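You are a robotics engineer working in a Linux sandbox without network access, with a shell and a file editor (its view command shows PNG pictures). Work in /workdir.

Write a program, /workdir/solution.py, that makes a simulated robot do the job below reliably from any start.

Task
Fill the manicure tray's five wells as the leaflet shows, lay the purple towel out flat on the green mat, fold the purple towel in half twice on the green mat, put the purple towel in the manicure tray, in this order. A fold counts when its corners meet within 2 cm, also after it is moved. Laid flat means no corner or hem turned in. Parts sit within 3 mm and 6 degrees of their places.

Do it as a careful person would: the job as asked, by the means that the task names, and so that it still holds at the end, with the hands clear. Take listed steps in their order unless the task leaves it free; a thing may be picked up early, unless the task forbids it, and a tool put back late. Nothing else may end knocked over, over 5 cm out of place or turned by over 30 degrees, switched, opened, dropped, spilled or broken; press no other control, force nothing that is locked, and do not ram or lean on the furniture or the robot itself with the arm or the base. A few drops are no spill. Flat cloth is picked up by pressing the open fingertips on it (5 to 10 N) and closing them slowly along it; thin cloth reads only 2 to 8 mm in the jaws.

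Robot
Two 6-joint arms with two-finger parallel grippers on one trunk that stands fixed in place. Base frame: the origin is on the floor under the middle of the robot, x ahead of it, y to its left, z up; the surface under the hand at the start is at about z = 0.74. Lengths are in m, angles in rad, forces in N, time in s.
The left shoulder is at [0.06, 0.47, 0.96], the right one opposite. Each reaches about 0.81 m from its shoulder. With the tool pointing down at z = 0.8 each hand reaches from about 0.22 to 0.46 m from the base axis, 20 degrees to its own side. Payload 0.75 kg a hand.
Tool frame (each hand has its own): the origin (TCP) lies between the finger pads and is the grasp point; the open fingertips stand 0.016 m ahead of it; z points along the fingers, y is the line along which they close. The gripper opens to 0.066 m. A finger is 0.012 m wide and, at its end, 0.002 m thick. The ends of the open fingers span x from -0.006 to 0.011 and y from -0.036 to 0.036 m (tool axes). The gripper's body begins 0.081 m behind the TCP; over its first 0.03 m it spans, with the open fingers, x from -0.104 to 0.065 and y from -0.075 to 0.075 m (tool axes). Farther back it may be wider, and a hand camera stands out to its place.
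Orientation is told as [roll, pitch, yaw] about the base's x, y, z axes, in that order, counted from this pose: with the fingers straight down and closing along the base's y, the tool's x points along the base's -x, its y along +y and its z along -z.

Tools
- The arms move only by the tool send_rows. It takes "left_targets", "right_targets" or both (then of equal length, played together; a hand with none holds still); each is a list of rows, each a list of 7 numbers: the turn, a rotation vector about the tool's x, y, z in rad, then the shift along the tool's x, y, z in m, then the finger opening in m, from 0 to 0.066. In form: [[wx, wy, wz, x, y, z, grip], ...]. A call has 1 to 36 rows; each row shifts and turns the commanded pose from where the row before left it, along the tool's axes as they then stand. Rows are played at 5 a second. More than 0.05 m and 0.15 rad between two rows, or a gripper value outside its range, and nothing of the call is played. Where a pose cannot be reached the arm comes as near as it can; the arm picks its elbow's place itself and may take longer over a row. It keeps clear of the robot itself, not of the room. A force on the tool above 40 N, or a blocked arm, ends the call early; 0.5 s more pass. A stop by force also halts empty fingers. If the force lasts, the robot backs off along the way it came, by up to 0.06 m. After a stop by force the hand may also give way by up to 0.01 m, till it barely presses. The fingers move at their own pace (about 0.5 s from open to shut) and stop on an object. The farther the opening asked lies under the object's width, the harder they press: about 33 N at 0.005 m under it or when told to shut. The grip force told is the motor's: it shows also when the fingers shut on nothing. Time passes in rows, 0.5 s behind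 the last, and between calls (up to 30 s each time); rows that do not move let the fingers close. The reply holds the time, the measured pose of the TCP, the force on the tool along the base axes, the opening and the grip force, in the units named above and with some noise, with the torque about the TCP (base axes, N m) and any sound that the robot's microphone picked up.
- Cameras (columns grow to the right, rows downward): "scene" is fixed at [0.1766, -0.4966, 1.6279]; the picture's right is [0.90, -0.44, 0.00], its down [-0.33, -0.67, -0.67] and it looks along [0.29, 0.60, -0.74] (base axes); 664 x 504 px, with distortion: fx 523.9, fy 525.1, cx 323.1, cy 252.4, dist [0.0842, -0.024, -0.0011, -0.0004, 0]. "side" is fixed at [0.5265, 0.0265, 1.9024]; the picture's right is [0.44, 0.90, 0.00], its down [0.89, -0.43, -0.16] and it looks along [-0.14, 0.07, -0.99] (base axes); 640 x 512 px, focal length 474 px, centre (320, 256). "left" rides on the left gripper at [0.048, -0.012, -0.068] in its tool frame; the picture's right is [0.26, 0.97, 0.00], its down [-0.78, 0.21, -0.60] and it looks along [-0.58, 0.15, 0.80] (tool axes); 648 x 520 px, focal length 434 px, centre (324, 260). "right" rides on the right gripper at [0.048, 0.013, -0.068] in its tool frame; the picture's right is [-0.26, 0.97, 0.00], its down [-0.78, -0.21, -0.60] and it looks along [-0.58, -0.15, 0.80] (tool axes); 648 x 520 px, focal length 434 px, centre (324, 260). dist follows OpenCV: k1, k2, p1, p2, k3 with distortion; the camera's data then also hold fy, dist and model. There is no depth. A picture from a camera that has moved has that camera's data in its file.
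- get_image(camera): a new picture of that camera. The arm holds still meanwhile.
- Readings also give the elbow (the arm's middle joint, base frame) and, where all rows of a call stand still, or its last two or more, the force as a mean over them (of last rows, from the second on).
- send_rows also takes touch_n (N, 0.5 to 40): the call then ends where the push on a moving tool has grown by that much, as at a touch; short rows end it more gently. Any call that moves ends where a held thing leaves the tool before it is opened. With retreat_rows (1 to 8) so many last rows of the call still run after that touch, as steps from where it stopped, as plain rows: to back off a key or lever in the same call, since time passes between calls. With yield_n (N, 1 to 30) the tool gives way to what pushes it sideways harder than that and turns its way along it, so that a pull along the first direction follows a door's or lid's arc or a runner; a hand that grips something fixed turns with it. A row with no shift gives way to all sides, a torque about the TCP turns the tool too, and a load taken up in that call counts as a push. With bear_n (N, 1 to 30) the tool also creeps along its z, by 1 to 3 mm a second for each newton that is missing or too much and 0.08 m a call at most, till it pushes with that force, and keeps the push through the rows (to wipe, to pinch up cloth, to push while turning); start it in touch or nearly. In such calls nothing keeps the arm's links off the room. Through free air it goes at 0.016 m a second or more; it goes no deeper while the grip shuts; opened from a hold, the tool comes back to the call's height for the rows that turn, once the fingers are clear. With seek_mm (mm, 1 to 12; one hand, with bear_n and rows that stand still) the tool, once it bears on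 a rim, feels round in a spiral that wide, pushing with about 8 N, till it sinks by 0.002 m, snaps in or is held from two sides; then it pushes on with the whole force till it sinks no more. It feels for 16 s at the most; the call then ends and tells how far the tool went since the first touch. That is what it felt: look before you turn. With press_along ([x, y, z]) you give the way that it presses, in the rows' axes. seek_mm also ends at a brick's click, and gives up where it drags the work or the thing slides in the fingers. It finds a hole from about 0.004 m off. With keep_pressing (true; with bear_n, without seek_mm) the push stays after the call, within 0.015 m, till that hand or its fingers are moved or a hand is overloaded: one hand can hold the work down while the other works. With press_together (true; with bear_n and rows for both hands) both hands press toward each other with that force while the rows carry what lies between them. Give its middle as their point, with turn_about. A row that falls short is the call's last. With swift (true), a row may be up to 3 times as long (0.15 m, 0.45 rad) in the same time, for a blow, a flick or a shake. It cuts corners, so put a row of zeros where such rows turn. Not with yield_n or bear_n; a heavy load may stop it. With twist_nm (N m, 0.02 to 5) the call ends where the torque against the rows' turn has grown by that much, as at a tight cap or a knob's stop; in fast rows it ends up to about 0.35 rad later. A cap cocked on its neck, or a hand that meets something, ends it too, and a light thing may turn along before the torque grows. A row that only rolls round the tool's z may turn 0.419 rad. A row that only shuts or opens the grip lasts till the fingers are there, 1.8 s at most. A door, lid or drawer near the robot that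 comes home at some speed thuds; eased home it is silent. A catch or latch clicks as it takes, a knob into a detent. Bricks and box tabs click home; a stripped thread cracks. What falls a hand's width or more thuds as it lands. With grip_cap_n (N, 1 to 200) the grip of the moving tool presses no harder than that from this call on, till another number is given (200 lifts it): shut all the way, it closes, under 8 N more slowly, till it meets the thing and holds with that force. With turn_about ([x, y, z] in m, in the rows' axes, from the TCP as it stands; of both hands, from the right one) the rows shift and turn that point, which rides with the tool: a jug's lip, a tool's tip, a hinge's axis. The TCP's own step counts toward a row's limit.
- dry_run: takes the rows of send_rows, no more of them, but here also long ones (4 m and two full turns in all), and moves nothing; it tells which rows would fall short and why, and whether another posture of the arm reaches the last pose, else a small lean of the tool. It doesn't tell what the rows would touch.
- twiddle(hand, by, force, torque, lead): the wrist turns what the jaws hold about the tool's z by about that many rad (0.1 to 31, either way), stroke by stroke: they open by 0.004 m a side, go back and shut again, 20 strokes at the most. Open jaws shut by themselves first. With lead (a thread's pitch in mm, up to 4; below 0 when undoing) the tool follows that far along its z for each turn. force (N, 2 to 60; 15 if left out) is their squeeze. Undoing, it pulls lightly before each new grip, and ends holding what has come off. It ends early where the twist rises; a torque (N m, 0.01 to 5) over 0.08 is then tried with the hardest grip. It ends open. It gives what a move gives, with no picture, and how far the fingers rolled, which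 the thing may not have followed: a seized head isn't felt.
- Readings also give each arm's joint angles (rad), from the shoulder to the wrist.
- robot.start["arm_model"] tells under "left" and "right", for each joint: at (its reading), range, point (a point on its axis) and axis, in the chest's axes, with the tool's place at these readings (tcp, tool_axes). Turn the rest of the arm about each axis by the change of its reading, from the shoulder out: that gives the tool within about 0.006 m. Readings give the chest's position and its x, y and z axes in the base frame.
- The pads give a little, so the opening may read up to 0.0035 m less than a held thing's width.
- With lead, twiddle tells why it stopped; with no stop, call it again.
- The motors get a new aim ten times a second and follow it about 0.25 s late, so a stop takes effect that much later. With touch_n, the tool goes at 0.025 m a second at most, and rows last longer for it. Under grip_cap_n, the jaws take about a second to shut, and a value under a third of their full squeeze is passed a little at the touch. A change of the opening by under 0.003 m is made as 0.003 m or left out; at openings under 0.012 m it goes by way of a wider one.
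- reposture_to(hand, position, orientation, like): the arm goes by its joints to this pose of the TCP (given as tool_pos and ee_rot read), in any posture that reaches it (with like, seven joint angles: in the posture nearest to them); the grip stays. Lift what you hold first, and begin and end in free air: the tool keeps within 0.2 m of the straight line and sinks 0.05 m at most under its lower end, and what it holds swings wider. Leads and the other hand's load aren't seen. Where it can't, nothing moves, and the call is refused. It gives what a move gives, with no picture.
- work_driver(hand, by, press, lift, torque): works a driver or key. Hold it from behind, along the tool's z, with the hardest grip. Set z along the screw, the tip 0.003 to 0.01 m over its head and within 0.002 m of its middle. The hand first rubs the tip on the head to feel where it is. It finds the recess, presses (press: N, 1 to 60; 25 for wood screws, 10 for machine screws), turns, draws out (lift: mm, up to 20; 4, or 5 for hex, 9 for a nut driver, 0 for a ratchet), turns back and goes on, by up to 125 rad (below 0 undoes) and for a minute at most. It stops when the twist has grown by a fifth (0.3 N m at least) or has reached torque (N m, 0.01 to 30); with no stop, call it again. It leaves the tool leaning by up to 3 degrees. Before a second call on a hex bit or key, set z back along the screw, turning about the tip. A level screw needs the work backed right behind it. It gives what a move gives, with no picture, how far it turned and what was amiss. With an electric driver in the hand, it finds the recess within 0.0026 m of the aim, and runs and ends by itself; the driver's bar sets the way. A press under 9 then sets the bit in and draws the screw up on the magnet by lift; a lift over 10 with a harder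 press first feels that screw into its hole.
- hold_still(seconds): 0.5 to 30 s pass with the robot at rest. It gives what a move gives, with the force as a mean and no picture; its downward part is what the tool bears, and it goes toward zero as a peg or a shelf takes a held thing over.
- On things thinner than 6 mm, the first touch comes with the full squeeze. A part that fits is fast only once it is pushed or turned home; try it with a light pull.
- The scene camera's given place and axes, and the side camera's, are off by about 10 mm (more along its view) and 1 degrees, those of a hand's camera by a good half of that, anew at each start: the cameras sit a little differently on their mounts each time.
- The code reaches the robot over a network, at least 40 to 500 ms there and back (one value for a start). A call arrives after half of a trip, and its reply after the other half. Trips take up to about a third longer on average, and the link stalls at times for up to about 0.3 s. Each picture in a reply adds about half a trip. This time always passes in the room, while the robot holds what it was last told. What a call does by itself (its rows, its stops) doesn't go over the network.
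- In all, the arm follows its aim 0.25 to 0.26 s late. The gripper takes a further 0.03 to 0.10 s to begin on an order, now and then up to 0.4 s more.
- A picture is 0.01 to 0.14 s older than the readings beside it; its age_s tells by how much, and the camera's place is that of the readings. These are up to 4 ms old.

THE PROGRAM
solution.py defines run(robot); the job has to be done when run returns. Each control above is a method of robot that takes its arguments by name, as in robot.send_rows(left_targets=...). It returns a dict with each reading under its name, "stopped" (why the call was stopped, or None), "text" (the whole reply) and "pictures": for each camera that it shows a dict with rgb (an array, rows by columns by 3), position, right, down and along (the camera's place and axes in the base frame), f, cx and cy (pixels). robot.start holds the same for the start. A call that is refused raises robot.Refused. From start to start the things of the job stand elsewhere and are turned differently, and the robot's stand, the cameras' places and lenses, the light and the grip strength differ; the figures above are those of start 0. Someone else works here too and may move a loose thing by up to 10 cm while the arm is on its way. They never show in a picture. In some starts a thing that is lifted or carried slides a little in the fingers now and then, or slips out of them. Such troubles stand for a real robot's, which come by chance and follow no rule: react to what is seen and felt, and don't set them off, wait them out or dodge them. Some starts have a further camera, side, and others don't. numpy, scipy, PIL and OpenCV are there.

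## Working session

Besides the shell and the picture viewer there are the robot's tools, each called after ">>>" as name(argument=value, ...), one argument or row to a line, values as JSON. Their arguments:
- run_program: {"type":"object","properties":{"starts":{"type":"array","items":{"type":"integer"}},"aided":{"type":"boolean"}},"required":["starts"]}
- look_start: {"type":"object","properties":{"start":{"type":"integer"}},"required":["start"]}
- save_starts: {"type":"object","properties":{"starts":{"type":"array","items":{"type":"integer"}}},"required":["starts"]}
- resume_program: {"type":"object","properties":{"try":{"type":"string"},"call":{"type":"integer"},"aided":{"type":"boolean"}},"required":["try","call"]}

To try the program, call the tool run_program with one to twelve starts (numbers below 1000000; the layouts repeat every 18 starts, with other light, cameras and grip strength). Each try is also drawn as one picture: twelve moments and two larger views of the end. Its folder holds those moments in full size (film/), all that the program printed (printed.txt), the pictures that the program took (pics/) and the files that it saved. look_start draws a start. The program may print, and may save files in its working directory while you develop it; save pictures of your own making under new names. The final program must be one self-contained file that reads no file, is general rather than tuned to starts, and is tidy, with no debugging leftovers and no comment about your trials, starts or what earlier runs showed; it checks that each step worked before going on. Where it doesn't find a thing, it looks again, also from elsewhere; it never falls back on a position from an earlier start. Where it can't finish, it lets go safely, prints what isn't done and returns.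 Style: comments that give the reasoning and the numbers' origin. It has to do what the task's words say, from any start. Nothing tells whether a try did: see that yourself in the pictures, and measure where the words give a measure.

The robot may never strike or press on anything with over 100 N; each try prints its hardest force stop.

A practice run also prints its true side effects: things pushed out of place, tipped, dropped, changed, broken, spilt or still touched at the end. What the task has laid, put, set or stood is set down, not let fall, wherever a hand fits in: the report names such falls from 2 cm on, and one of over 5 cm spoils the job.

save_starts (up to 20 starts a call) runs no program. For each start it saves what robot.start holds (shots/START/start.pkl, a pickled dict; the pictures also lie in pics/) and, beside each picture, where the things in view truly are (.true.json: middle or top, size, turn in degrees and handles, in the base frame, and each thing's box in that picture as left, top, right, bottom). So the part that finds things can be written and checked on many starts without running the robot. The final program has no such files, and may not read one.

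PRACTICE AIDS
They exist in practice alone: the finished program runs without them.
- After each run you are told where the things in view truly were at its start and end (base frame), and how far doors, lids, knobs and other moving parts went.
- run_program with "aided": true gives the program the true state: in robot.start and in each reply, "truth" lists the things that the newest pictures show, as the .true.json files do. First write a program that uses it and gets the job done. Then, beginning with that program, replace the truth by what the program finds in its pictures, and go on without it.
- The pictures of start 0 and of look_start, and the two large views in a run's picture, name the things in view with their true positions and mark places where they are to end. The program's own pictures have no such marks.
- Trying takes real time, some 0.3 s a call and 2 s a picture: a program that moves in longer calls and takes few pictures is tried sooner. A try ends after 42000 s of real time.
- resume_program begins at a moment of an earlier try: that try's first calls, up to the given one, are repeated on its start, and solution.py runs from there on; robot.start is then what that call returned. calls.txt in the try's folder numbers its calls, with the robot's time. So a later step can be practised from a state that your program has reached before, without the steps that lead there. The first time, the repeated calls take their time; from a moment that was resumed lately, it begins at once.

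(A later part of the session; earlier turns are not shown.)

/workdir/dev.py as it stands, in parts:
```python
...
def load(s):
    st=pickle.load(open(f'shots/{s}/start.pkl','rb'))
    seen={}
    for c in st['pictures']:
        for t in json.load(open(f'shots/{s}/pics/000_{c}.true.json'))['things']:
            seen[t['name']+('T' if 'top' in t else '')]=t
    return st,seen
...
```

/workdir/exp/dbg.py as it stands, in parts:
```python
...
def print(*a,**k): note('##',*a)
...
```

```bash
cd /workdir && cat src/a_kin.py src/d_rig.py
```

```text
import cv2
import numpy as np
from scipy import ndimage
from scipy.spatial import cKDTree
from scipy.spatial.distance import cdist
from scipy.spatial.transform import Rotation

# ======================================================================================
# Geometry and kinematics
# ======================================================================================

TABLE_Z = 0.74                          # from the robot's data sheet
MAT_Z = TABLE_Z + 0.003                 # the mat is 3 mm thick
OPEN = 0.066                            # widest opening of the jaws
TIP = 0.016                             # the fingertips stand this far ahead of the TCP
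UP = np.array([0.0, 0.0, 1.0])
DOWN_POSE = np.diag([-1.0, 1.0, -1.0])  # tool axes when ee_rot reads zero

# Link lengths and joint ranges, taken from robot.start["arm_model"].
SHOULDER = {"left": np.array([0.06, 0.47, 0.96]), "right": np.array([0.06, -0.47, 0.96])}
MIRROR = {"left": -1.0, "right": 1.0}   # the left arm counts its three roll joints backwards
UPPER_ARM = np.array([0.0596, 0.0, 0.3])
FOREARM = 0.3
HAND = 0.1997
# The elbow (straight at 0.2) and the wrist (straight at 0) are kept bent, off their singularities,
# and the forearm is not rolled over.
JOINT_LOW = np.array([-3.0, -1.78, 0.30, -1.8, 0.22, -3.0])
JOINT_HIGH = np.array([3.0, 1.205, 3.05, 1.8, 2.17, 3.0])
RESERVE = np.array([0, 0, 0, 0.6, 0.06, 0.1])   # planned poses leave this much more for corrections


def unit(v):
    v = np.asarray(v, float)
    return v / np.maximum(np.linalg.norm(v, axis=-1, keepdims=True), 1e-12)


def norm(v):
    return np.linalg.norm(v, axis=-1)


def wrap(angle, period=2 * np.pi):
    return (angle + period / 2) % period - period / 2


def heading(v):
    return np.arctan2(v[1], v[0])


def towards(angle):
    return np.array([np.cos(angle), np.sin(angle)])


def left_of(v):
    v = np.asarray(v, float)
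    return np.stack([-v[..., 1], v[..., 0]], axis=-1)


def at_height(xy, z):
    xy = np.asarray(xy, float)[..., :2]
    return np.concatenate([xy, np.broadcast_to(np.asarray(z, float)[..., None], xy.shape[:-1] + (1,))], axis=-1)


def turn(rotvec):
    return cv2.Rodrigues(np.asarray(rotvec, float))[0]


def turn_of(matrix):
    return Rotation.from_matrix(matrix).as_rotvec()


def turn_z(angle):
    return turn(UP * angle)


class Pose:
    """A place and three axes (the columns of R) in some outer frame."""

    def __init__(self, p, R):
        self.p, self.R = np.array(p, float), np.array(R, float)

    def __matmul__(self, other):
        return Pose(self.p + self.R @ other.p, self.R @ other.R)

    def inv(self):
        return Pose(-self.R.T @ self.p, self.R.T)

    def outer(self, points):
        return np.asarray(points) @ self.R.T + self.p

    def inner(self, points):
        return (np.asarray(points) - self.p) @ self.R

    def shifted(self, shift):
        return Pose(self.p + shift, self.R)

    def nudged(self, twist):
        """Turned by twist[:3] about its own origin and shifted by twist[3:], both in outer axes."""
        return Pose(self.p + twist[3:], turn(twist[:3]) @ self.R)

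    def twist_to(self, other):
        return np.r_[turn_of(other.R @ self.R.T), other.p - self.p]

    def ahead(self, distance):
        return self.shifted(self.R[:, 2] * distance)

    def blend(self, other, share):
        return Pose(self.p + share * (other.p - self.p), self.R @ turn(share * turn_of(self.R.T @ other.R)))


def tool_axes(yaw, lean=0.0, lean_to=0.0):
    """Fingers down, camera facing `yaw`, then the fingertips swung by `lean` towards `lean_to`."""
    return turn(lean * np.array([np.sin(lean_to), -np.cos(lean_to), 0.0])) @ turn_z(yaw) @ DOWN_POSE


def joint_frames(side, q):
    """A point on each joint's axis, the axes, and the tool's pose, for six joint angles."""
    m = MIRROR[side]
    chain = (((0, 0, 0), (0, 0, m)), ((0, 0, 0), (0, 1, 0)), (UPPER_ARM, (0, 1, 0)),
             ((0, 0, FOREARM), (0, 0, m)), ((0, 0, 0), (0, 1, 0)), ((0, 0, 0), (0, 0, m)))
    p, R, points, axes = SHOULDER[side], np.eye(3), [], []
    for (link, axis), angle in zip(chain, q):
        p = p + R @ link
        points.append(p)
        axes.append(R @ axis)
        R = R @ turn(np.multiply(axis, angle))
    return np.array(points), np.array(axes), Pose(p + R[:, 2] * HAND, R)


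def joints_for(side, pose):
    """Elbow-up joint angles for a tool pose; beyond the arm's length, those of the straight arm."""
    w = pose.p - HAND * pose.R[:, 2] - SHOULDER[side]
    upper, crank = norm(UPPER_ARM), np.arctan2(UPPER_ARM[0], UPPER_ARM[2])
    cos_bend = np.clip((w @ w - upper ** 2 - FOREARM ** 2) / (2 * upper * FOREARM), -1, 1)
    bend, swing = np.arccos(cos_bend), heading(w)
    lift = (np.arctan2(norm(w[:2]), w[2]) - crank
            - np.arctan2(FOREARM * np.sin(bend), upper + FOREARM * cos_bend))
    R = (turn_z(swing) @ turn([0, lift + bend + crank, 0])).T @ pose.R
    m = MIRROR[side]
    return np.array([m * swing, lift, bend + crank, m * np.arctan2(R[1, 2], R[0, 2]),
                     np.arccos(np.clip(R[2, 2], -1, 1)), m * np.arctan2(R[2, 1], -R[2, 0])])


def outward(side, point):
    """The level direction in which the arm stretches to get to a point."""
    return at_height(unit(np.asarray(point)[:2] - SHOULDER[side][:2]), 0.0)


def reachable(side, pose, spare=0.012, reserve=0.0):
    """Whether the arm gets there with `spare` metres of stretch left for corrections."""
    q = joints_for(side, pose.shifted(outward(side, pose.p) * spare))
    return bool(np.all(q > JOINT_LOW - reserve) and np.all(q < JOINT_HIGH + reserve))


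def within_reach(side, pose):
    """The pose itself, or else one that is drawn in and turned towards an easy lean as little as need be."""
    if reachable(side, pose, 0.0, RESERVE):
        return pose
    way = outward(side, pose.p)
    swing = np.cross(pose.R[:, 2], unit(0.7 * way - UP))
    for amount in np.linspace(0.1, 3.0, 60) ** 2:
        for back, share in ((0.05, 0.0), (0.0, 1.0), (0.035, 0.7)):
            nearer = pose.nudged(np.r_[swing * min(share * amount, 1.2), -way * back * amount])
            if reachable(side, nearer, 0.0, RESERVE):
                return nearer
    return joint_frames(side, np.clip(joints_for(side, pose), JOINT_LOW, JOINT_HIGH))[2]


# ======================================================================================
# Moving the arms
# ======================================================================================

OTHER = {"left": "right", "right": "left"}


class Setback(Exception):
    """A step went wrong in a way that a fresh look and a new attempt may mend."""


class Failure(Exception):
    """The job cannot be finished."""


def box_points(low, high, spacing):
    """Points that cover the surface of a box."""
    axes = [np.linspace(a, b, max(2, int(round((b - a) / spacing)) + 1)) for a, b in zip(low, high)]
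    points = np.stack(np.meshgrid(*axes), axis=-1).reshape(-1, 3)
    return points[np.any((points == low) | (points == high), axis=1)]


def finger_points():
    points = []
    for z in (0.016, 0.010, 0.003, -0.005, -0.014, -0.024, -0.034, -0.045, -0.057, -0.07):
        x0, x1, y0, y1 = (np.interp(-z, -FINGER[:, 0], FINGER[:, i]) for i in range(1, 5))
        points += [[x, y, z] for x in np.linspace(x0, x1, 2 + int((x1 - x0) / 0.011)) for y in (y0, y1)]
    return np.array(points)


# The rigid parts of a hand in its tool frame, measured in the other hand's pictures:
# rail, motor and wrist, the bracket on one side, the camera on the other.
HAND_BOXES = (((-0.025, -0.075, -0.105), (0.025, 0.075, -0.081)), ((-0.035, -0.035, -0.235), (0.035, 0.035, -0.105)),
              ((-0.106, -0.028, -0.148), (-0.05, 0.028, -0.103)), ((0.04, -0.025, -0.092), (0.066, 0.025, -0.068)))
HAND_POINTS = np.vstack([box_points(low, high, 0.024) for low, high in HAND_BOXES])
FINGER_POINTS = finger_points()


def jaw_points(width):
    one = FINGER_POINTS + [0, width / 2, 0]
    return np.vstack([one, one * [1, -1, 1]])


def arm_points(side, tool):
    """Points on the hand, without its fingers, and on the forearm's underside and flanks."""
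    q = joints_for(side, tool)
    elbow = SHOULDER[side] + turn_z(MIRROR[side] * q[0]) @ turn([0, q[1], 0]) @ UPPER_ARM
    spine = np.linspace(tool.outer([0, 0, -HAND]), elbow, 10)[:7]
    flank = 0.04 * at_height(left_of(outward(side, elbow)), 0.0)
    return np.vstack([tool.outer(HAND_POINTS), spine - 0.035 * UP, spine + flank, spine - flank])


def box_distance(points, low, high):
    beyond = np.maximum(np.asarray(low) - points, points - np.asarray(high))
    return norm(np.maximum(beyond, 0)) + np.minimum(beyond.max(axis=-1), 0)


class Rig:
    """The robot, driven by true tool poses in the table's frame."""

    def __init__(self, robot):
        self.robot, self.reply = robot, robot.start
        self.cal = Calibration(robot.start)
        self.fixed_cameras = [name for name in robot.start["pictures"] if name not in SHOULDER]
        self.command = {side: read_pose(self.reply, side) for side in SHOULDER}   # rows count from this
        self.aim = dict(self.command)                          # where each tool is meant to be
        self.trim = {side: np.zeros(6) for side in SHOULDER}   # extra command that overcomes friction
        self.grip = {side: OPEN for side in SHOULDER}
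        self.adrift = set()                                    # arms whose command is only guessed
        self.gains = {}

    # ---- sensing ----

    def tool(self, side):
        return self.cal.true_tool(side, read_pose(self.reply, side), read_joints(self.reply, side))

    def width(self, side):
        return self.reply[side + "_width"]

    def look(self, camera, picture=None):
        picture = picture or self.robot.get_image(camera=camera)["pictures"][camera]
        view = View(camera, picture, self.gains.get(camera))
        self.gains[camera] = view.gains
        if camera in SHOULDER:
            view.joints = read_joints(self.reply, camera)
            self.hide_fingers(view, self.width(camera))
        view.pose, view.tray = self.cal.camera_pose(view), self.cal.frame("tray")
        for side in SHOULDER.keys() - {camera}:
            self._hide_arm(view, side)
        return view

    def hide_fingers(self, view, width):
        for sign in (-1, 1):
            for i in range(4):
                corners = view.project(finger_corners(FINGER[i:i + 2], width, sign), self.cal.mount[view.camera])
                view.hidden |= grown(hull_mask(view.shape, corners), 3 if i == 0 else 8)

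    def _hide_arm(self, view, side):
        tool = self.tool(side)
        joints = joint_frames(side, read_joints(self.reply, side))[0]
        cube = box_points([-0.045] * 3, [0.045] * 3, 1)
        solids = [tool.outer(box_points(low, high, 1)) for low, high in HAND_BOXES]
        solids += [tool.outer(finger_corners(FINGER, self.width(side), sign)) for sign in (-1, 1)]
        solids += [np.vstack([cube + joints[i], cube + joints[i + 1]]) for i in (1, 2)]
        mask = np.zeros(view.shape, bool)
        for solid in solids:
            if view.pose.inner(solid)[:, 2].min() > 0.03:
                mask |= hull_mask(view.shape, view.project(solid))
        view.hidden |= grown(mask, 3)

    # ---- moving ----

    def follow(self, paths, step=0.03, grips=None, rest=0, **options):
        """Take one or both tools through their lists of poses, in step with each other.

        `step` is the most metres per row, `grips` the openings to reach evenly on the way,
        and `rest` the number of still rows at the end.
        """
        lines = {side: [self.command[side]] + [
            within_reach(side, self.cal.reading_for(side, pose).nudged(self.trim[side])) for pose in path]
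            for side, path in paths.items()}
        # Rows that each leg needs; a row may turn by 0.15 rad at the most.
        legs = np.max([[max(norm(b.p - a.p) / step, norm(a.twist_to(b)[:3]) / min(0.14, 8 * step), 1e-6)
                        for a, b in zip(line, line[1:])] for line in lines.values()], axis=0)
        stops = np.r_[0, np.cumsum(legs)]
        count = int(np.ceil(stops[-1]))
        progress = np.interp(np.linspace(0, stops[-1], count + 1), stops, np.arange(len(stops)))
        rows = {}
        for side, line in lines.items():
            poses = [line[int(s)].blend(line[min(int(s) + 1, len(line) - 1)], s % 1) for s in progress]
            openings = np.linspace(self.grip[side], (grips or {}).get(side, self.grip[side]), count + 1)[1:]
            moves = [a.inv() @ b for a, b in zip(poses, poses[1:])]
            rows[side] = [[*turn_of(move.R), *move.p, opening] for move, opening in zip(moves, openings)]
            rows[side] += [[0.0] * 6 + [openings[-1]]] * rest
            self.command[side], self.aim[side] = line[-1], paths[side][-1]
        self._play(rows, options)

    def set_jaws(self, openings, **options):
        """Run each named hand's jaws through its list of openings; the arms hold still."""
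        self._play({side: [[0.0] * 6 + [opening] for opening in series] for side, series in openings.items()}, options)

    def _play(self, rows, options):
        for first in range(0, len(next(iter(rows.values()))), 36):   # a call takes 36 rows at the most
            targets = {side + "_targets": np.array(part[first:first + 36], float).tolist() for side, part in rows.items()}
            self.reply = self.robot.send_rows(**targets, **options)
            self.grip.update({side: targets[side + "_targets"][-1][6] for side in rows})
            short = [key for key in self.reply if "out of reach" in key]
            if self.reply["stopped"] or short:
                for side in rows:
                    self.command[side], self.aim[side] = read_pose(self.reply, side), self.tool(side)
                    self.trim[side][:] = 0
                    self.adrift.add(side)
                if self.reply["stopped"]:
                    raise Setback(f"the move was stopped: {self.reply['stopped']}")

    def move(self, side, pose, step=0.03, **options):
        self.follow({side: [pose]}, step, **options)

    def refresh_command(self, side):
        """After a stop, make the commanded pose known again by naming it outright."""
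        if side in self.adrift:
            self.adrift.discard(side)
            pose = self.command[side]
            try:
                self.reply = self.robot.reposture_to(
                    hand=side, position=pose.p.tolist(), like=list(self.reply[side + "_joint angles"]),
                    orientation=Rotation.from_matrix(pose.R @ DOWN_POSE).as_euler("xyz").tolist())
            except self.robot.Refused:
                pass   # the guess is good to a centimetre, which the trim makes up for

    def miss(self, side):
        """The twist from where the tool is to where it is meant to be."""
        return self.tool(side).twist_to(self.aim[side])

    def retrim(self, side, gain=0.85):
        """Lean the command against the soft joints' lag, for the moves that follow."""
        limit = np.r_[[0.06] * 3, [0.025] * 3]
        self.trim[side] = np.clip(self.trim[side] + gain * self.miss(side), -limit, limit)

    def creep(self, goals, shares, step=0.02):
        """Go straight to the goals in stages, and trim after each.

        Friction holds a joint back by the same amount as long as it keeps its direction,
        so what one stage measures is right for the next.
        """
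        starts = dict(self.aim)
        for share in shares:
            self.follow({side: [starts[side].blend(goal, share)] for side, goal in goals.items()}, step)
            for side in goals:
                self.retrim(side)
```

```bash
cd /workdir && cat src/f_bench.py src/b_view.py
```

```text
# ======================================================================================
# The workplace: what stands where, and how a hand gets about in it
# ======================================================================================

TRAVEL_Z = TABLE_Z + 0.22   # a carried bottle clears a standing one at this height of the TCP

# The bench's fixed surroundings in the mat's frame, measured in the scene camera's pictures.
WALL_Y = 0.575              # the wall on the left
TABLE_FRONT = -0.225        # the table's front edge
BOARDS = ((0.19, -0.26, 0.26), (0.135, -1.1, -0.48))   # leaflet stands: front foot x, y from, y to
BOARD_SLOPE, BOARD_HEIGHT = 0.6, 0.27                  # they lean back by 0.6 rad
OTHER_KIT = ((-0.15, -1.1, 0.0), (0.15, -0.565, 0.05))  # someone else's work, to the right
PLINTH = ((-0.3, -0.7, 0.0), (0.18, 0.7, 0.845))       # the robot's own, in the base frame


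class Bench:
    """What is known of the things on the table, and the moves that keep clear of them."""

    def __init__(self, rig):
        self.rig, self.cal = rig, rig.cal
        self.places = {}     # part -> pose of its foot, for the parts that stand or lie about
        self.loads = {}      # side -> (part, its pose in the tool's frame)
        self.heap = None     # search tree of points in the towel, as long as that is only in the way

    @property
    def mat(self):
        return self.cal.frame("mat")

    @property
    def tray(self):
        return self.cal.frame("tray")

    def ground(self, xy):
        """The points of the table, the mat or the tray that lie at these places."""
        points = at_height(xy, TABLE_Z)
        for landmark, size in LANDMARKS.items():
            local = self.cal.frame(landmark).inner(points)[..., :2]
            points[..., 2] = np.where(np.all(np.abs(local) < size[:2] / 2, axis=-1), TABLE_Z + size[2], points[..., 2])
        sunken = box_distance(self.tray.inner(points)[..., :2], *COMPARTMENT) < 0
        points[..., 2] = np.where(sunken, TABLE_Z + TRAY_FLOOR, points[..., 2])
        return points

    # ---- clearance ----

    def gap(self, points, ignore=(), ground=True):
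        """The least distance from these points to anything known."""
        local = self.mat.inner(points)
        gaps = [WALL_Y - local[:, 1], box_distance(local, *OTHER_KIT), box_distance(points, *PLINTH)]
        for foot, y_from, y_to in BOARDS:
            front = (foot - local[:, 0]) * np.cos(BOARD_SLOPE) + local[:, 2] * np.sin(BOARD_SLOPE)
            gaps.append(np.max([front, y_from - local[:, 1], local[:, 1] - y_to, local[:, 2] - BOARD_HEIGHT], axis=0))
        if ground:
            gaps.append(points[:, 2] - MAT_Z)
        if "tray" not in ignore:
            size = LANDMARKS["tray"]
            gaps.append(box_distance(self.tray.inner(points), size * [-0.5, -0.5, 0], size * [0.5, 0.5, 1]))
        gaps += [part.distance(pose.inner(points)) for part, pose in self.places.items() if part not in ignore]
        if self.heap is not None:   # soft, and known only by a hull that is too large
            gaps.append(0.004 + self.heap.query(points, distance_upper_bound=0.04)[0])
        return float(np.min(gaps))

    def room(self, side, tool, width=OPEN, ignore=(), touching=False):
        """The gap round the arm at a pose; with `touching`, the fingertips may be on the ground."""
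        body, jaws = arm_points(side, tool), jaw_points(width)
        if side in self.loads and self.loads[side][0] not in ignore:
            part, held = self.loads[side]
            jaws = np.vstack([jaw_points(part.grip_width), held.outer(part.skin)])
        return min(self.gap(body, ignore), self.gap(tool.outer(jaws), ignore, ground=not touching))

    def apart(self, side, tool, other=None):
        """The gap between this arm at a pose and the other one, where it is or at `other`."""
        other = other or self.rig.aim[OTHER[side]]
        clouds = [np.vstack([arm_points(arm, pose), pose.outer(jaw_points(OPEN))])[::2]
                  for arm, pose in ((side, tool), (OTHER[side], other))]
        return float(cdist(*clouds).min())

    def allows(self, side, tool, spare=0.012):
        return reachable(side, tool, -0.015) and reachable(side, self.cal.reading_for(side, tool), spare)

    # ---- travel ----

    def hub(self, side, yaw=None):
        """A pose in free air in front of the shoulder, where the hand can turn any way."""
        place = SHOULDER[side] + [0.27, MIRROR[side] * 0.10, 0.05]
        return Pose(place, tool_axes(heading(outward(side, place)) if yaw is None else yaw))

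    def _swing(self, side, start, end):
        """Poses from start to end with the joints moving evenly, so that none runs into its stop."""
        first, last = joints_for(side, start), joints_for(side, end)
        path = []
        for share in np.linspace(0, 1, 3 + int(np.abs(last - first).max() / 0.2))[1:-1]:
            pose = joint_frames(side, first + share * (last - first))[2]
            path.append(pose.shifted(UP * max(0.0, min(start.p[2], end.p[2]) - pose.p[2])))
        return path + [end]

    def route(self, side, goal, height=TRAVEL_Z):
        """Up to the travel height, across, and down; by way of the hub where that gives more room."""
        start = self.rig.aim[side]
        up, over = (pose.shifted(UP * max(0.0, height - pose.p[2])) for pose in (start, goal))
        best = None
        for pull in (0.0, 0.3, 0.6, 1.0):
            stops = [up]
            for end in (up, over) if pull else ():
                q, home = joints_for(side, end), joints_for(side, self.hub(side))
                stops.append(joint_frames(side, q + pull * (home - q) * [1, 1, 1, 1, 1, 0])[2])
            path = [pose for a, b in zip(stops, stops[1:] + [over]) for pose in self._swing(side, a, b)]
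            room = min(self.room(side, pose) for pose in path[:-1])
            if best is None or room > best[0] + 0.003:
                best = (room, path)
            if room > min(0.03, self.room(side, up), self.room(side, over)) - 0.002:
                break
        return [up] + best[1] + [goal]

    def low_height(self, side, goal):
        """The lowest travel height at which hand and load keep 2 cm from everything, or nearest to that."""
        def room(height):
            route = self.route(side, goal, height)[1:-1]
            between = [a.blend(b, share) for a, b in zip(route, route[1:]) for share in (0.25, 0.5, 0.75)]
            return min(0.02, *(self.room(side, pose) for pose in route + between))

        best = (-np.inf, None)
        for height in max(self.rig.aim[side].p[2], goal.p[2]) + np.array([0.0, 0.025, 0.05, 0.08, 0.12]):
            best = max(best, (round(room(height), 3), -height))
            if best[0] >= 0.02:
                break
        return -best[1]

    def travel(self, goals, height=TRAVEL_Z, step=0.035, **options):
        routes = {}
        for side, goal in goals.items():
            if side in self.rig.adrift:
                self.rig.move(side, self.route(side, goal, height)[0])
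                self.rig.refresh_command(side)
            self.rig.trim[side][:] = 0
            routes[side] = self.route(side, goal, height)
        count = max(len(route) for route in routes.values())
        self.rig.follow({side: route + route[-1:] * (count - len(route)) for side, route in routes.items()},
                        step, **options)

    # ---- looking ----

    def viewpoint(self, side, target, yaw, distance, lean=0.0, other=None):
        """A tool pose that has the target in the gap between the open fingers, or None.

        The hand leans outward by as much more than `lean` as it takes to get there. It keeps
        away from the other hand, if that one's pose is given as `other`.
        """
        window = unit([-0.4, -0.1 * MIRROR[side], 0.9])
        bearing = heading(outward(side, target))
        for extra in np.arange(0, 1.0, 0.07):
            for twist in (0.0, 0.3, -0.3):
                R = tool_axes(yaw + twist, lean + extra, bearing)
                tool = Pose(target - R @ (window * distance + self.cal.told_mount[side].p), R)
                if (tool.p[0] > 0.2 and self.allows(side, tool) and self.room(side, tool) > 0.035
                        and (other is None or self.apart(side, tool, other) > 0.07)):
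                    return tool
        return None

    def fixed_views(self, pictures=None):
        """Pictures of the fixed cameras, leaving out one that is dazzled."""
        views = [self.rig.look(camera, pictures and pictures[camera]) for camera in self.rig.fixed_cameras]
        return [view for view in views if np.median(view.value) < 0.93 and view.paint("green").any()]

    def clutter(self, view):
        """Where the parts are in a view, with a margin."""
        poses = {**self.places, **{part: self.rig.tool(side) @ held for side, (part, held) in self.loads.items()}}
        mask = np.zeros(view.shape, bool)
        for part, pose in poses.items():
            points = pose.outer(part.skin + 0.005 * unit((part.skin - UP * part.height / 2) / [1, 1, 3]))
            if view.pose.inner(points)[:, 2].min() > 0.01:
                mask |= hull_mask(view.shape, view.project(points))
        return grown(mask, 5)

    def mark(self, view, slack=0.02, landmarks=tuple(LANDMARKS)):
        clutter = self.clutter(view)
        for landmark in landmarks:
            mark_landmark(view, landmark, self.cal.frame(landmark), slack, clutter)

    def find_landmarks_roughly(self):
        pictures = self.rig.robot.start["pictures"]
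        views = [self.rig.look(side, pictures[side]) for side in SHOULDER] + self.fixed_views(pictures)
        for yaw in (0.0, 0.8, -0.8, None):
            found = {landmark: search_landmark(views, landmark) for landmark in LANDMARKS}
            if all(place is not None for place in found.values()):
                for landmark, place in found.items():
                    self.cal.put(landmark, place)
                return
            if yaw is not None:
                self.rig.follow({side: [self.hub(side, yaw * MIRROR[side])] for side in SHOULDER}, rest=1)
                views += [self.rig.look(side) for side in SHOULDER] + self.fixed_views()
        raise Setback("the mat or the tray is nowhere to be seen")

    def survey(self):
        """Calibrate by showing both hand cameras the landmarks from many sides. Returns the views."""
        self.find_landmarks_roughly()
        half = LANDMARKS["mat"] / 2
        middle, tray = self.mat.p, self.tray.p
        near_left, far_left, near_right, far_right = (self.mat.outer(half * [x, y, 0]) for y in (1, -1) for x in (-1, 1))
        # (target, yaw, distance, lean): the yaws and leans vary so that each wrist joint's error shows.
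        tour = {"left": [(tray, 1.1, 0.36, 0), (tray, 0.1, 0.40, 0), (tray, 0.0, 0.36, 0.5), (far_left, -0.6, 0.36, 0.3),
                         (middle, -1.2, 0.50, 0.2), (tray, -1.3, 0.34, 0.2), (near_left, -2.3, 0.32, 0),
                         (near_left, -0.6, 0.33, 0), (near_left, 1.2, 0.36, 0)],
                "right": [(middle, 1.2, 0.48, 0.2), (far_right, 0.6, 0.36, 0.3), (near_right, 2.3, 0.30, 0),
                          (far_right, 2.0, 0.36, 0.3), (near_right, 0.9, 0.42, 0.4), (near_right, 0.3, 0.32, 0),
                          (far_right, -0.7, 0.36, 0.3), (near_right, -1.0, 0.34, 0), (near_right, 1.5, 0.38, 0)]}
        views = []
        for stop in range(len(tour["left"])):
            goals = {side: self.viewpoint(side, *tour[side][stop]) or self.hub(side) for side in SHOULDER}
            self.travel(goals, rest=1)
            views += [self.rig.look(side) for side in SHOULDER]
            if stop in (2, 5):
                views += self.fixed_views()
        for side in SHOULDER:
            own = [view for view in views if view.camera == side]
            self.cal.mount[side] = fit_camera_mount(own, self.cal.told_mount[side])
            for view in own:
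                view.hidden[:] = False
                self.rig.hide_fingers(view, OPEN)
        for view in views:
            self.mark(view, 0.08, ["mat"])
        self.cal.adjust(views, [80, 60, 40, 25, 15, 8, 5, 3], learn=False)
        self.find_tray(views)
        for view in views:
            self.mark(view, 0.05)
        self.cal.adjust(views, [80, 60, 40, 25, 15, 8, 5, 3, 2, 1.5, 1.5])
        return views

    def find_tray(self, views):
        place = search_landmark(views, "tray")
        if place is None:
            raise Setback("the tray is nowhere to be seen")
        self.cal.put("tray", turn_wells_forward(views, place))

    def register(self, views):
        """Refine the poses of fresh views by the landmarks' edges. Tells whether the tray is where it was."""
        votes = [tray_votes(view, self.tray, self.clutter(view)) for view in views]
        in_place = sum(np.sum(~vote) for vote in votes) < 30 + 0.08 * sum(map(len, votes))
        for view in views:
            self.mark(view, landmarks=LANDMARKS if in_place else ["mat"])
        self.cal.loosen("tray", [0.001, 0.001, 0.004])   # it is light, and a part going in may nudge it
        self.cal.adjust(views, [12, 6, 3, 2, 1.5])
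        return in_place

    def sweep(self):
        """Registered pictures of the whole workplace from several sides; follows the tray if it has moved."""
        views = []
        for spot_left, spot_right, yaw in (((0.1, 0.42), (-0.05, -0.05), 0.5), ((-0.12, 0.45), (-0.1, -0.35), -0.4),
                                           ((-0.08, 0.15), (0.0, -0.35), 1.2), ((0.05, 0.42), (-0.1, -0.3), 0.1)):
            self.travel({side: self.viewpoint(side, self.mat.outer([*spot, 0]), yaw * MIRROR[side], 0.4) or self.hub(side)
                         for side, spot in (("left", spot_left), ("right", spot_right)) if side not in self.loads}, rest=1)
            views += [self.rig.look(side) for side in SHOULDER if side not in self.loads]
        views += self.fixed_views()
        if not self.register(views):
            self.find_tray(views)
            for view in views:
                self.mark(view, 0.05)
                view.tray = self.tray
            self.cal.adjust(views, [40, 25, 15, 8, 5, 3, 2, 1.5])
        return views

    def find_heap(self, views):
        """Note where the towel is: in the places that look purple from all sides."""
        spots = Grid(*WORK_AREA, 0.01).xy.reshape(-1, 2)
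        masks = [ndimage.binary_fill_holes(view.paint("purple")) for view in views]
        inside = []
        for z in TABLE_Z + np.arange(0.005, 0.1, 0.01):
            spots = spots[painted_share(views, masks, at_height(spots, z), 3) > 0.85]
            inside += list(at_height(spots, z))
        self.heap = cKDTree(inside) if inside else None


# ======================================================================================
# Pictures
# ======================================================================================

# Hue (middle, half width; degrees) and saturation range of each paint after white balance,
# measured in pictures of the things.
PAINTS = {
    "green": (152, 32, 0.19, 0.60),
    "purple": (268, 24, 0.18, 0.80),
    "wood": (35, 14, 0.27, 0.69),
    "orange": (36, 12, 0.62, 1.00),
    "mint": (135, 45, 0.045, 0.16),
    "blue": (209, 14, 0.36, 1.00),
    "red": (355, 11, 0.52, 1.00),
    "pink": (338, 16, 0.19, 0.52),
}


def sample(image, pixels):
    """Bilinear values of an image at [..., (column, row)]."""
    pixels = np.asarray(pixels, float)
    where = [pixels[..., 1].ravel(), pixels[..., 0].ravel()]
    planes = [image] if image.ndim == 2 else np.moveaxis(image, 2, 0)
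    values = [ndimage.map_coordinates(plane, where, output=float, order=1, mode="nearest") for plane in planes]
    return np.stack(values, -1).reshape(pixels.shape[:-1] + image.shape[2:])


def disc(radius):
    return cv2.getStructuringElement(cv2.MORPH_ELLIPSE, (2 * radius + 1, 2 * radius + 1))


def grown(mask, radius):
    return cv2.dilate(mask.astype(np.uint8), disc(radius)) > 0


def shrunk(mask, radius):
    return cv2.erode(mask.astype(np.uint8), disc(radius)) > 0


def blobs(mask, least=1):
    """The connected patches of a mask, largest first."""
    _, labels, stats, _ = cv2.connectedComponentsWithStats(mask.astype(np.uint8))
    areas = stats[1:, cv2.CC_STAT_AREA]
    return [labels == i + 1 for i in np.argsort(-areas)[:16] if areas[i] >= least]


def outlines(mask, smooth=2.0):
    """Each outer contour of a mask as smoothed points with their outward normals."""
    found = []
    for contour in cv2.findContours(mask.astype(np.uint8), cv2.RETR_EXTERNAL, cv2.CHAIN_APPROX_NONE)[0]:
        if len(contour) >= 12:
            points = ndimage.gaussian_filter1d(contour[:, 0].astype(float), smooth, axis=0, mode="wrap")
            found.append((points, left_of(unit(np.roll(points, -1, 0) - np.roll(points, 1, 0)))))
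    return found


def white_gains(rgb, guess):
    """Channel gains that make the grey table and walls neutral; `guess` if too little of them shows."""
    pixels = rgb[::4, ::4].reshape(-1, 3).astype(np.float32) + 0.5
    shares = pixels / pixels.mean(1, keepdims=True)
    # A lamp tints along the red-blue axis only, which rules out the mat and the towel.
    usable = (pixels.min(1) > 70) & (pixels.max(1) < 250) & (np.abs(shares[:, 1] - 1) < 0.06)
    gains = np.array([0.95, 0.99, 1.07], np.float32)
    for spread in (0.22, 0.12):
        grey = usable & (np.ptp(shares * gains, axis=1) < spread)
        if grey.mean() < 0.06:
            return gains if guess is None else guess
        gains = 1 / np.median(shares[grey], axis=0)
    return gains


class View:
    """One picture, its colours, and the best known pose of the camera that took it."""

    def __init__(self, camera, picture, gains=None):
        self.camera = camera
        axes = np.array([picture["right"], picture["down"], picture["along"]], float).T
        self.told = Pose(picture["position"], Rotation.from_matrix(axes).as_matrix())
        self.pose = self.told
        self.f = float(picture["f"])
        self.focal = np.array([self.f, picture.get("fy", self.f)])
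        self.centre = np.array([picture["cx"], picture["cy"]]) - 0.5   # indices count pixel middles
        self.dist = np.array(picture.get("dist", np.zeros(5)), float)
        raw = np.asarray(picture["rgb"], np.uint8)
        self.shape = raw.shape[:2]
        self.gains = white_gains(raw, gains)
        self.rgb = cv2.GaussianBlur(raw.astype(np.float32), (0, 0), 0.7) * (self.gains / 255).astype(np.float32)
        self.hidden = np.zeros(self.shape, bool)   # where the robot itself is in the way
        self.joints = None                         # of the arm that carries the camera
        self.tray = None                           # its frame; it hides the feet of parts in the wells
        self.paints = {}                           # the masks worked out so far
        self.marks = {}                            # rays along the landmarks' outlines

    @property
    def sat(self):
        return cv2.cvtColor(self.rgb, cv2.COLOR_RGB2HSV)[..., 1]

    @property
    def value(self):
        return cv2.cvtColor(self.rgb, cv2.COLOR_RGB2HSV)[..., 2]

    def paint(self, name):
        if name not in self.paints:
            middle, spread, low, high = PAINTS[name]
            hue, sat, value = cv2.split(cv2.cvtColor(self.rgb, cv2.COLOR_RGB2HSV))
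            # The hue of nearly black pixels is noise, hence the bound on the chroma.
            self.paints[name] = ((np.abs(np.abs(hue - middle) - 180) > 180 - spread) & (sat > low) & (sat <= high)
                                 & (sat * value > min(0.045, 0.4 * low)))
        return self.paints[name]

    def pixel_size(self, point):
        return norm(point - self.pose.p) / self.f

    def _bend(self, xy):
        k1, k2, p1, p2, k3 = self.dist
        x, y = xy[..., 0], xy[..., 1]
        r2 = np.minimum(x * x + y * y, 2.0)
        gain = 1 + r2 * (k1 + r2 * (k2 + r2 * k3))
        return np.stack([x * gain + 2 * p1 * x * y + p2 * (r2 + 2 * x * x),
                         y * gain + p1 * (r2 + 2 * y * y) + 2 * p2 * x * y], axis=-1)

    def project(self, points, pose=None):
        local = (pose or self.pose).inner(points)
        flat = np.clip(local[..., :2] / np.maximum(local[..., 2:], 1e-3), -20, 20)
        return self._bend(flat) * self.focal + self.centre

    def rays(self, pixels):
        """Unit rays through pixels, in the camera's own axes."""
        bent = (np.asarray(pixels, float) - self.centre) / self.focal
        flat = bent
        for _ in range(6 if self.dist.any() else 0):
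            flat = flat + bent - self._bend(flat)
        return unit(at_height(flat, 1.0))

    def on_level(self, pixels, z):
        rays = self.rays(pixels) @ self.pose.R.T
        return self.pose.p + rays * (z - self.pose.p[2]) / np.minimum(rays[..., 2:], -1e-3)

    def shows(self, pixels, border=3):
        """Which pixels lie inside the picture and clear of the robot."""
        pixels = np.asarray(pixels, float)
        inside = np.all((pixels >= border) & (pixels <= np.array(self.shape[::-1]) - 1 - border), axis=-1)
        return inside & (sample(self.hidden.view(np.uint8), pixels) == 0)

    def edge_points(self, mask, beyond, most=160):
        """Sub-pixel points of a mask's outline, where the mask `beyond` lies just outside it."""
        found = outlines(mask)
        if not found:
            return np.zeros((0, 2))
        points, normals = (np.vstack(part) for part in zip(*found))
        keep = self.shows(points - 3 * normals) & self.shows(points + 4 * normals)
        for reach in (4, 6):
            keep &= sample(beyond.view(np.uint8), points + reach * normals) > 0.5
        every = int(keep.sum()) // most + 1
        points, normals = points[keep][::every], normals[keep][::every]
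        # The edge lies where the tint is half way from inside to outside. Brightness is left
        # out, since contact shadows darken the ground right beside an edge.
        steps = np.arange(-3.0, 4.01, 0.5)
        colours = sample(self.rgb, points[:, None] + steps[:, None] * normals[:, None])
        tints = colours / (colours.sum(-1, keepdims=True) + 0.02)
        across = (tints[:, 0] - tints[:, -1])[:, None]
        inside = np.clip(((tints - tints[:, -1:]) * across).sum(-1) / ((across ** 2).sum(-1) + 1e-9), 0, 1)
        return points + normals * (steps[0] - 0.25 + 0.5 * inside.sum(1))[:, None]


def box_gap(rays, eye, low, high):
    """Angle by which each ray from `eye` passes outside the outline of a box (all in its axes)."""
    bounds = np.array([low, high]) - eye
    seen = np.array([bounds[0] > 0, bounds[1] < 0])
    planes = []
    for a, b in ((0, 1), (1, 2), (2, 0)):
        for i in (0, 1):
            for j in (0, 1):
                if seen[i, a] != seen[j, b]:   # an outline edge joins a seen and an unseen face
                    plane = np.zeros(3)
                    plane[a], plane[b] = bounds[j, b], -bounds[i, a]
                    planes.append(plane if plane @ (bounds[0] + bounds[1]) < 0 else -plane)
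    if not planes:
        return np.full(len(rays), -1.0)
    return (rays @ unit(planes).T).max(axis=1)


def hull_gap(points, corners):
    """Signed distance of plane points from the convex hull of `corners`; negative inside."""
    ring = corners[cv2.convexHull(corners.astype(np.float32), returnPoints=False)[:, 0]]
    normals = -left_of(unit(np.roll(ring, -1, 0) - ring))
    return (points @ normals.T - (ring * normals).sum(1)).max(axis=-1)


def hull_mask(shape, corners):
    mask = np.zeros(shape, np.uint8)
    cv2.fillConvexPoly(mask, cv2.convexHull(np.round(corners * 8).astype(np.int32)), 1, shift=3)
    return mask > 0


def robust_fit(gaps, guess, spread, scales):
    """Gauss-Newton fit that holds each unknown near its guess and ignores outliers.

    `gaps` maps the unknowns to errors in pixels, `spread` is how far each unknown may be off,
    and `scales` gives, round by round, the error beyond which a point stops counting.
    """
    guess, spread = np.asarray(guess, float), np.asarray(spread, float)
    off = np.zeros(len(guess))
    for scale in scales:
        x = guess + off * spread
        errors = gaps(x)
        slopes = np.array([(gaps(x + step) - errors) / 1e-3 for step in np.diag(spread * 1e-3)])
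        weighted = slopes / (1 + (errors / scale) ** 2) ** 2
        off -= np.linalg.solve(weighted @ slopes.T + np.eye(len(x)), weighted @ errors + off)
    x = guess + off * spread
    return x, gaps(x)
```

```bash
cd /workdir && C=1 python3 show.py 4 0.62 012_5 19:23 25:30 33:37 41:47
```

```text
(no output)
```

View /workdir/v/m.png

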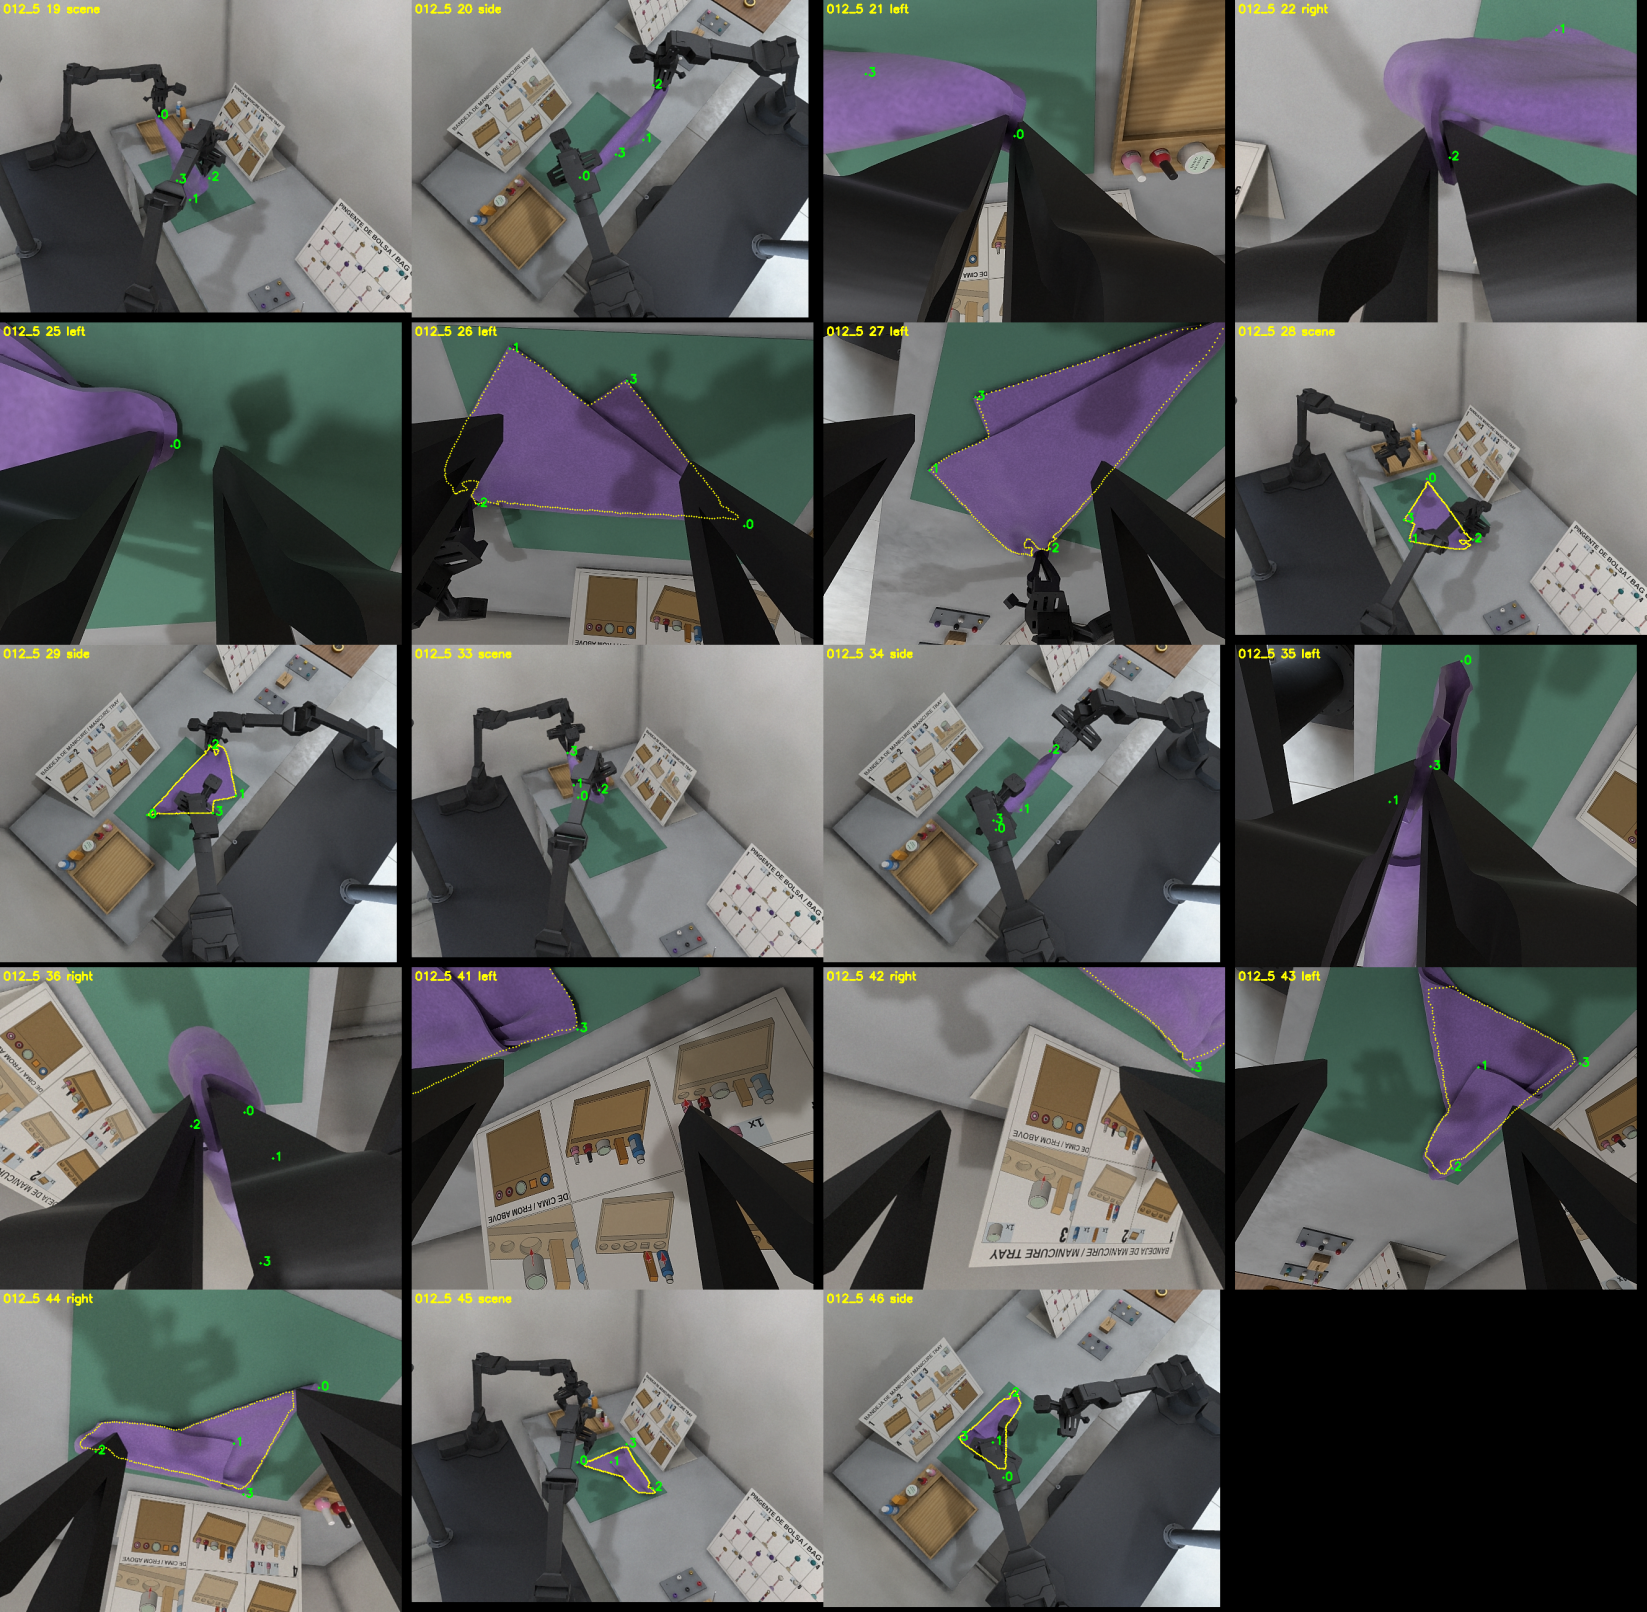

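```bash
cd /workdir && python3 - <<'E'
import json,glob
for s in (0,3,5,9):
    f=sorted(glob.glob(f'shots/{s}/pics/*scene*.true.json'))[0]
    for t in json.load(open(f)) if isinstance(json.load(open(f)),list) else json.load(open(f))['things']:
        if 'towel' in t['name']: print(s,t)
E
```

```text
0 {'name': 'purple towel', 'centre': [0.526, -0.167, 0.762], 'corners': [[0.409, -0.086, 0.764], [0.522, -0.273, 0.749], [0.602, -0.267, 0.743], [0.54, -0.022, 0.747]], 'top_z': 0.808, 'own_corners': [[0.409, -0.086, 0.764], [0.471, -0.21, 0.743], [0.602, -0.267, 0.743], [0.54, -0.022, 0.747]], 'lies_open': 0.29, 'box': [344, 315, 478, 434]}
3 {'name': 'purple towel', 'centre': [0.671, -0.329, 0.764], 'corners': [[0.635, -0.422, 0.754], [0.749, -0.442, 0.743], [0.757, -0.233, 0.752], [0.595, -0.247, 0.745]], 'top_z': 0.817, 'own_corners': [[0.621, -0.237, 0.743], [0.641, -0.363, 0.742], [0.749, -0.442, 0.743], [0.705, -0.189, 0.743]], 'lies_open': 0.26, 'box': [393, 304, 492, 383]}
5 {'name': 'purple towel', 'centre': [0.572, -0.206, 0.761], 'corners': [[0.52, -0.291, 0.755], [0.626, -0.323, 0.743], [0.642, -0.129, 0.747], [0.509, -0.101, 0.752]], 'top_z': 0.813, 'own_corners': [[0.533, -0.09, 0.76], [0.516, -0.24, 0.743], [0.626, -0.323, 0.743], [0.591, -0.155, 0.783]], 'lies_open': 0.26, 'box': [348, 329, 434, 402]}
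9 {'name': 'purple towel', 'centre': [0.57, -0.345, 0.762], 'corners': [[0.486, -0.268, 0.744], [0.576, -0.457, 0.75], [0.651, -0.448, 0.743], [0.59, -0.195, 0.743]], 'top_z': 0.816, 'own_corners': [[0.508, -0.251, 0.743], [0.527, -0.393, 0.743], [0.651, -0.448, 0.743], [0.59, -0.195, 0.743]], 'lies_open': 0.29, 'box': [313, 342, 402, 470]}
```

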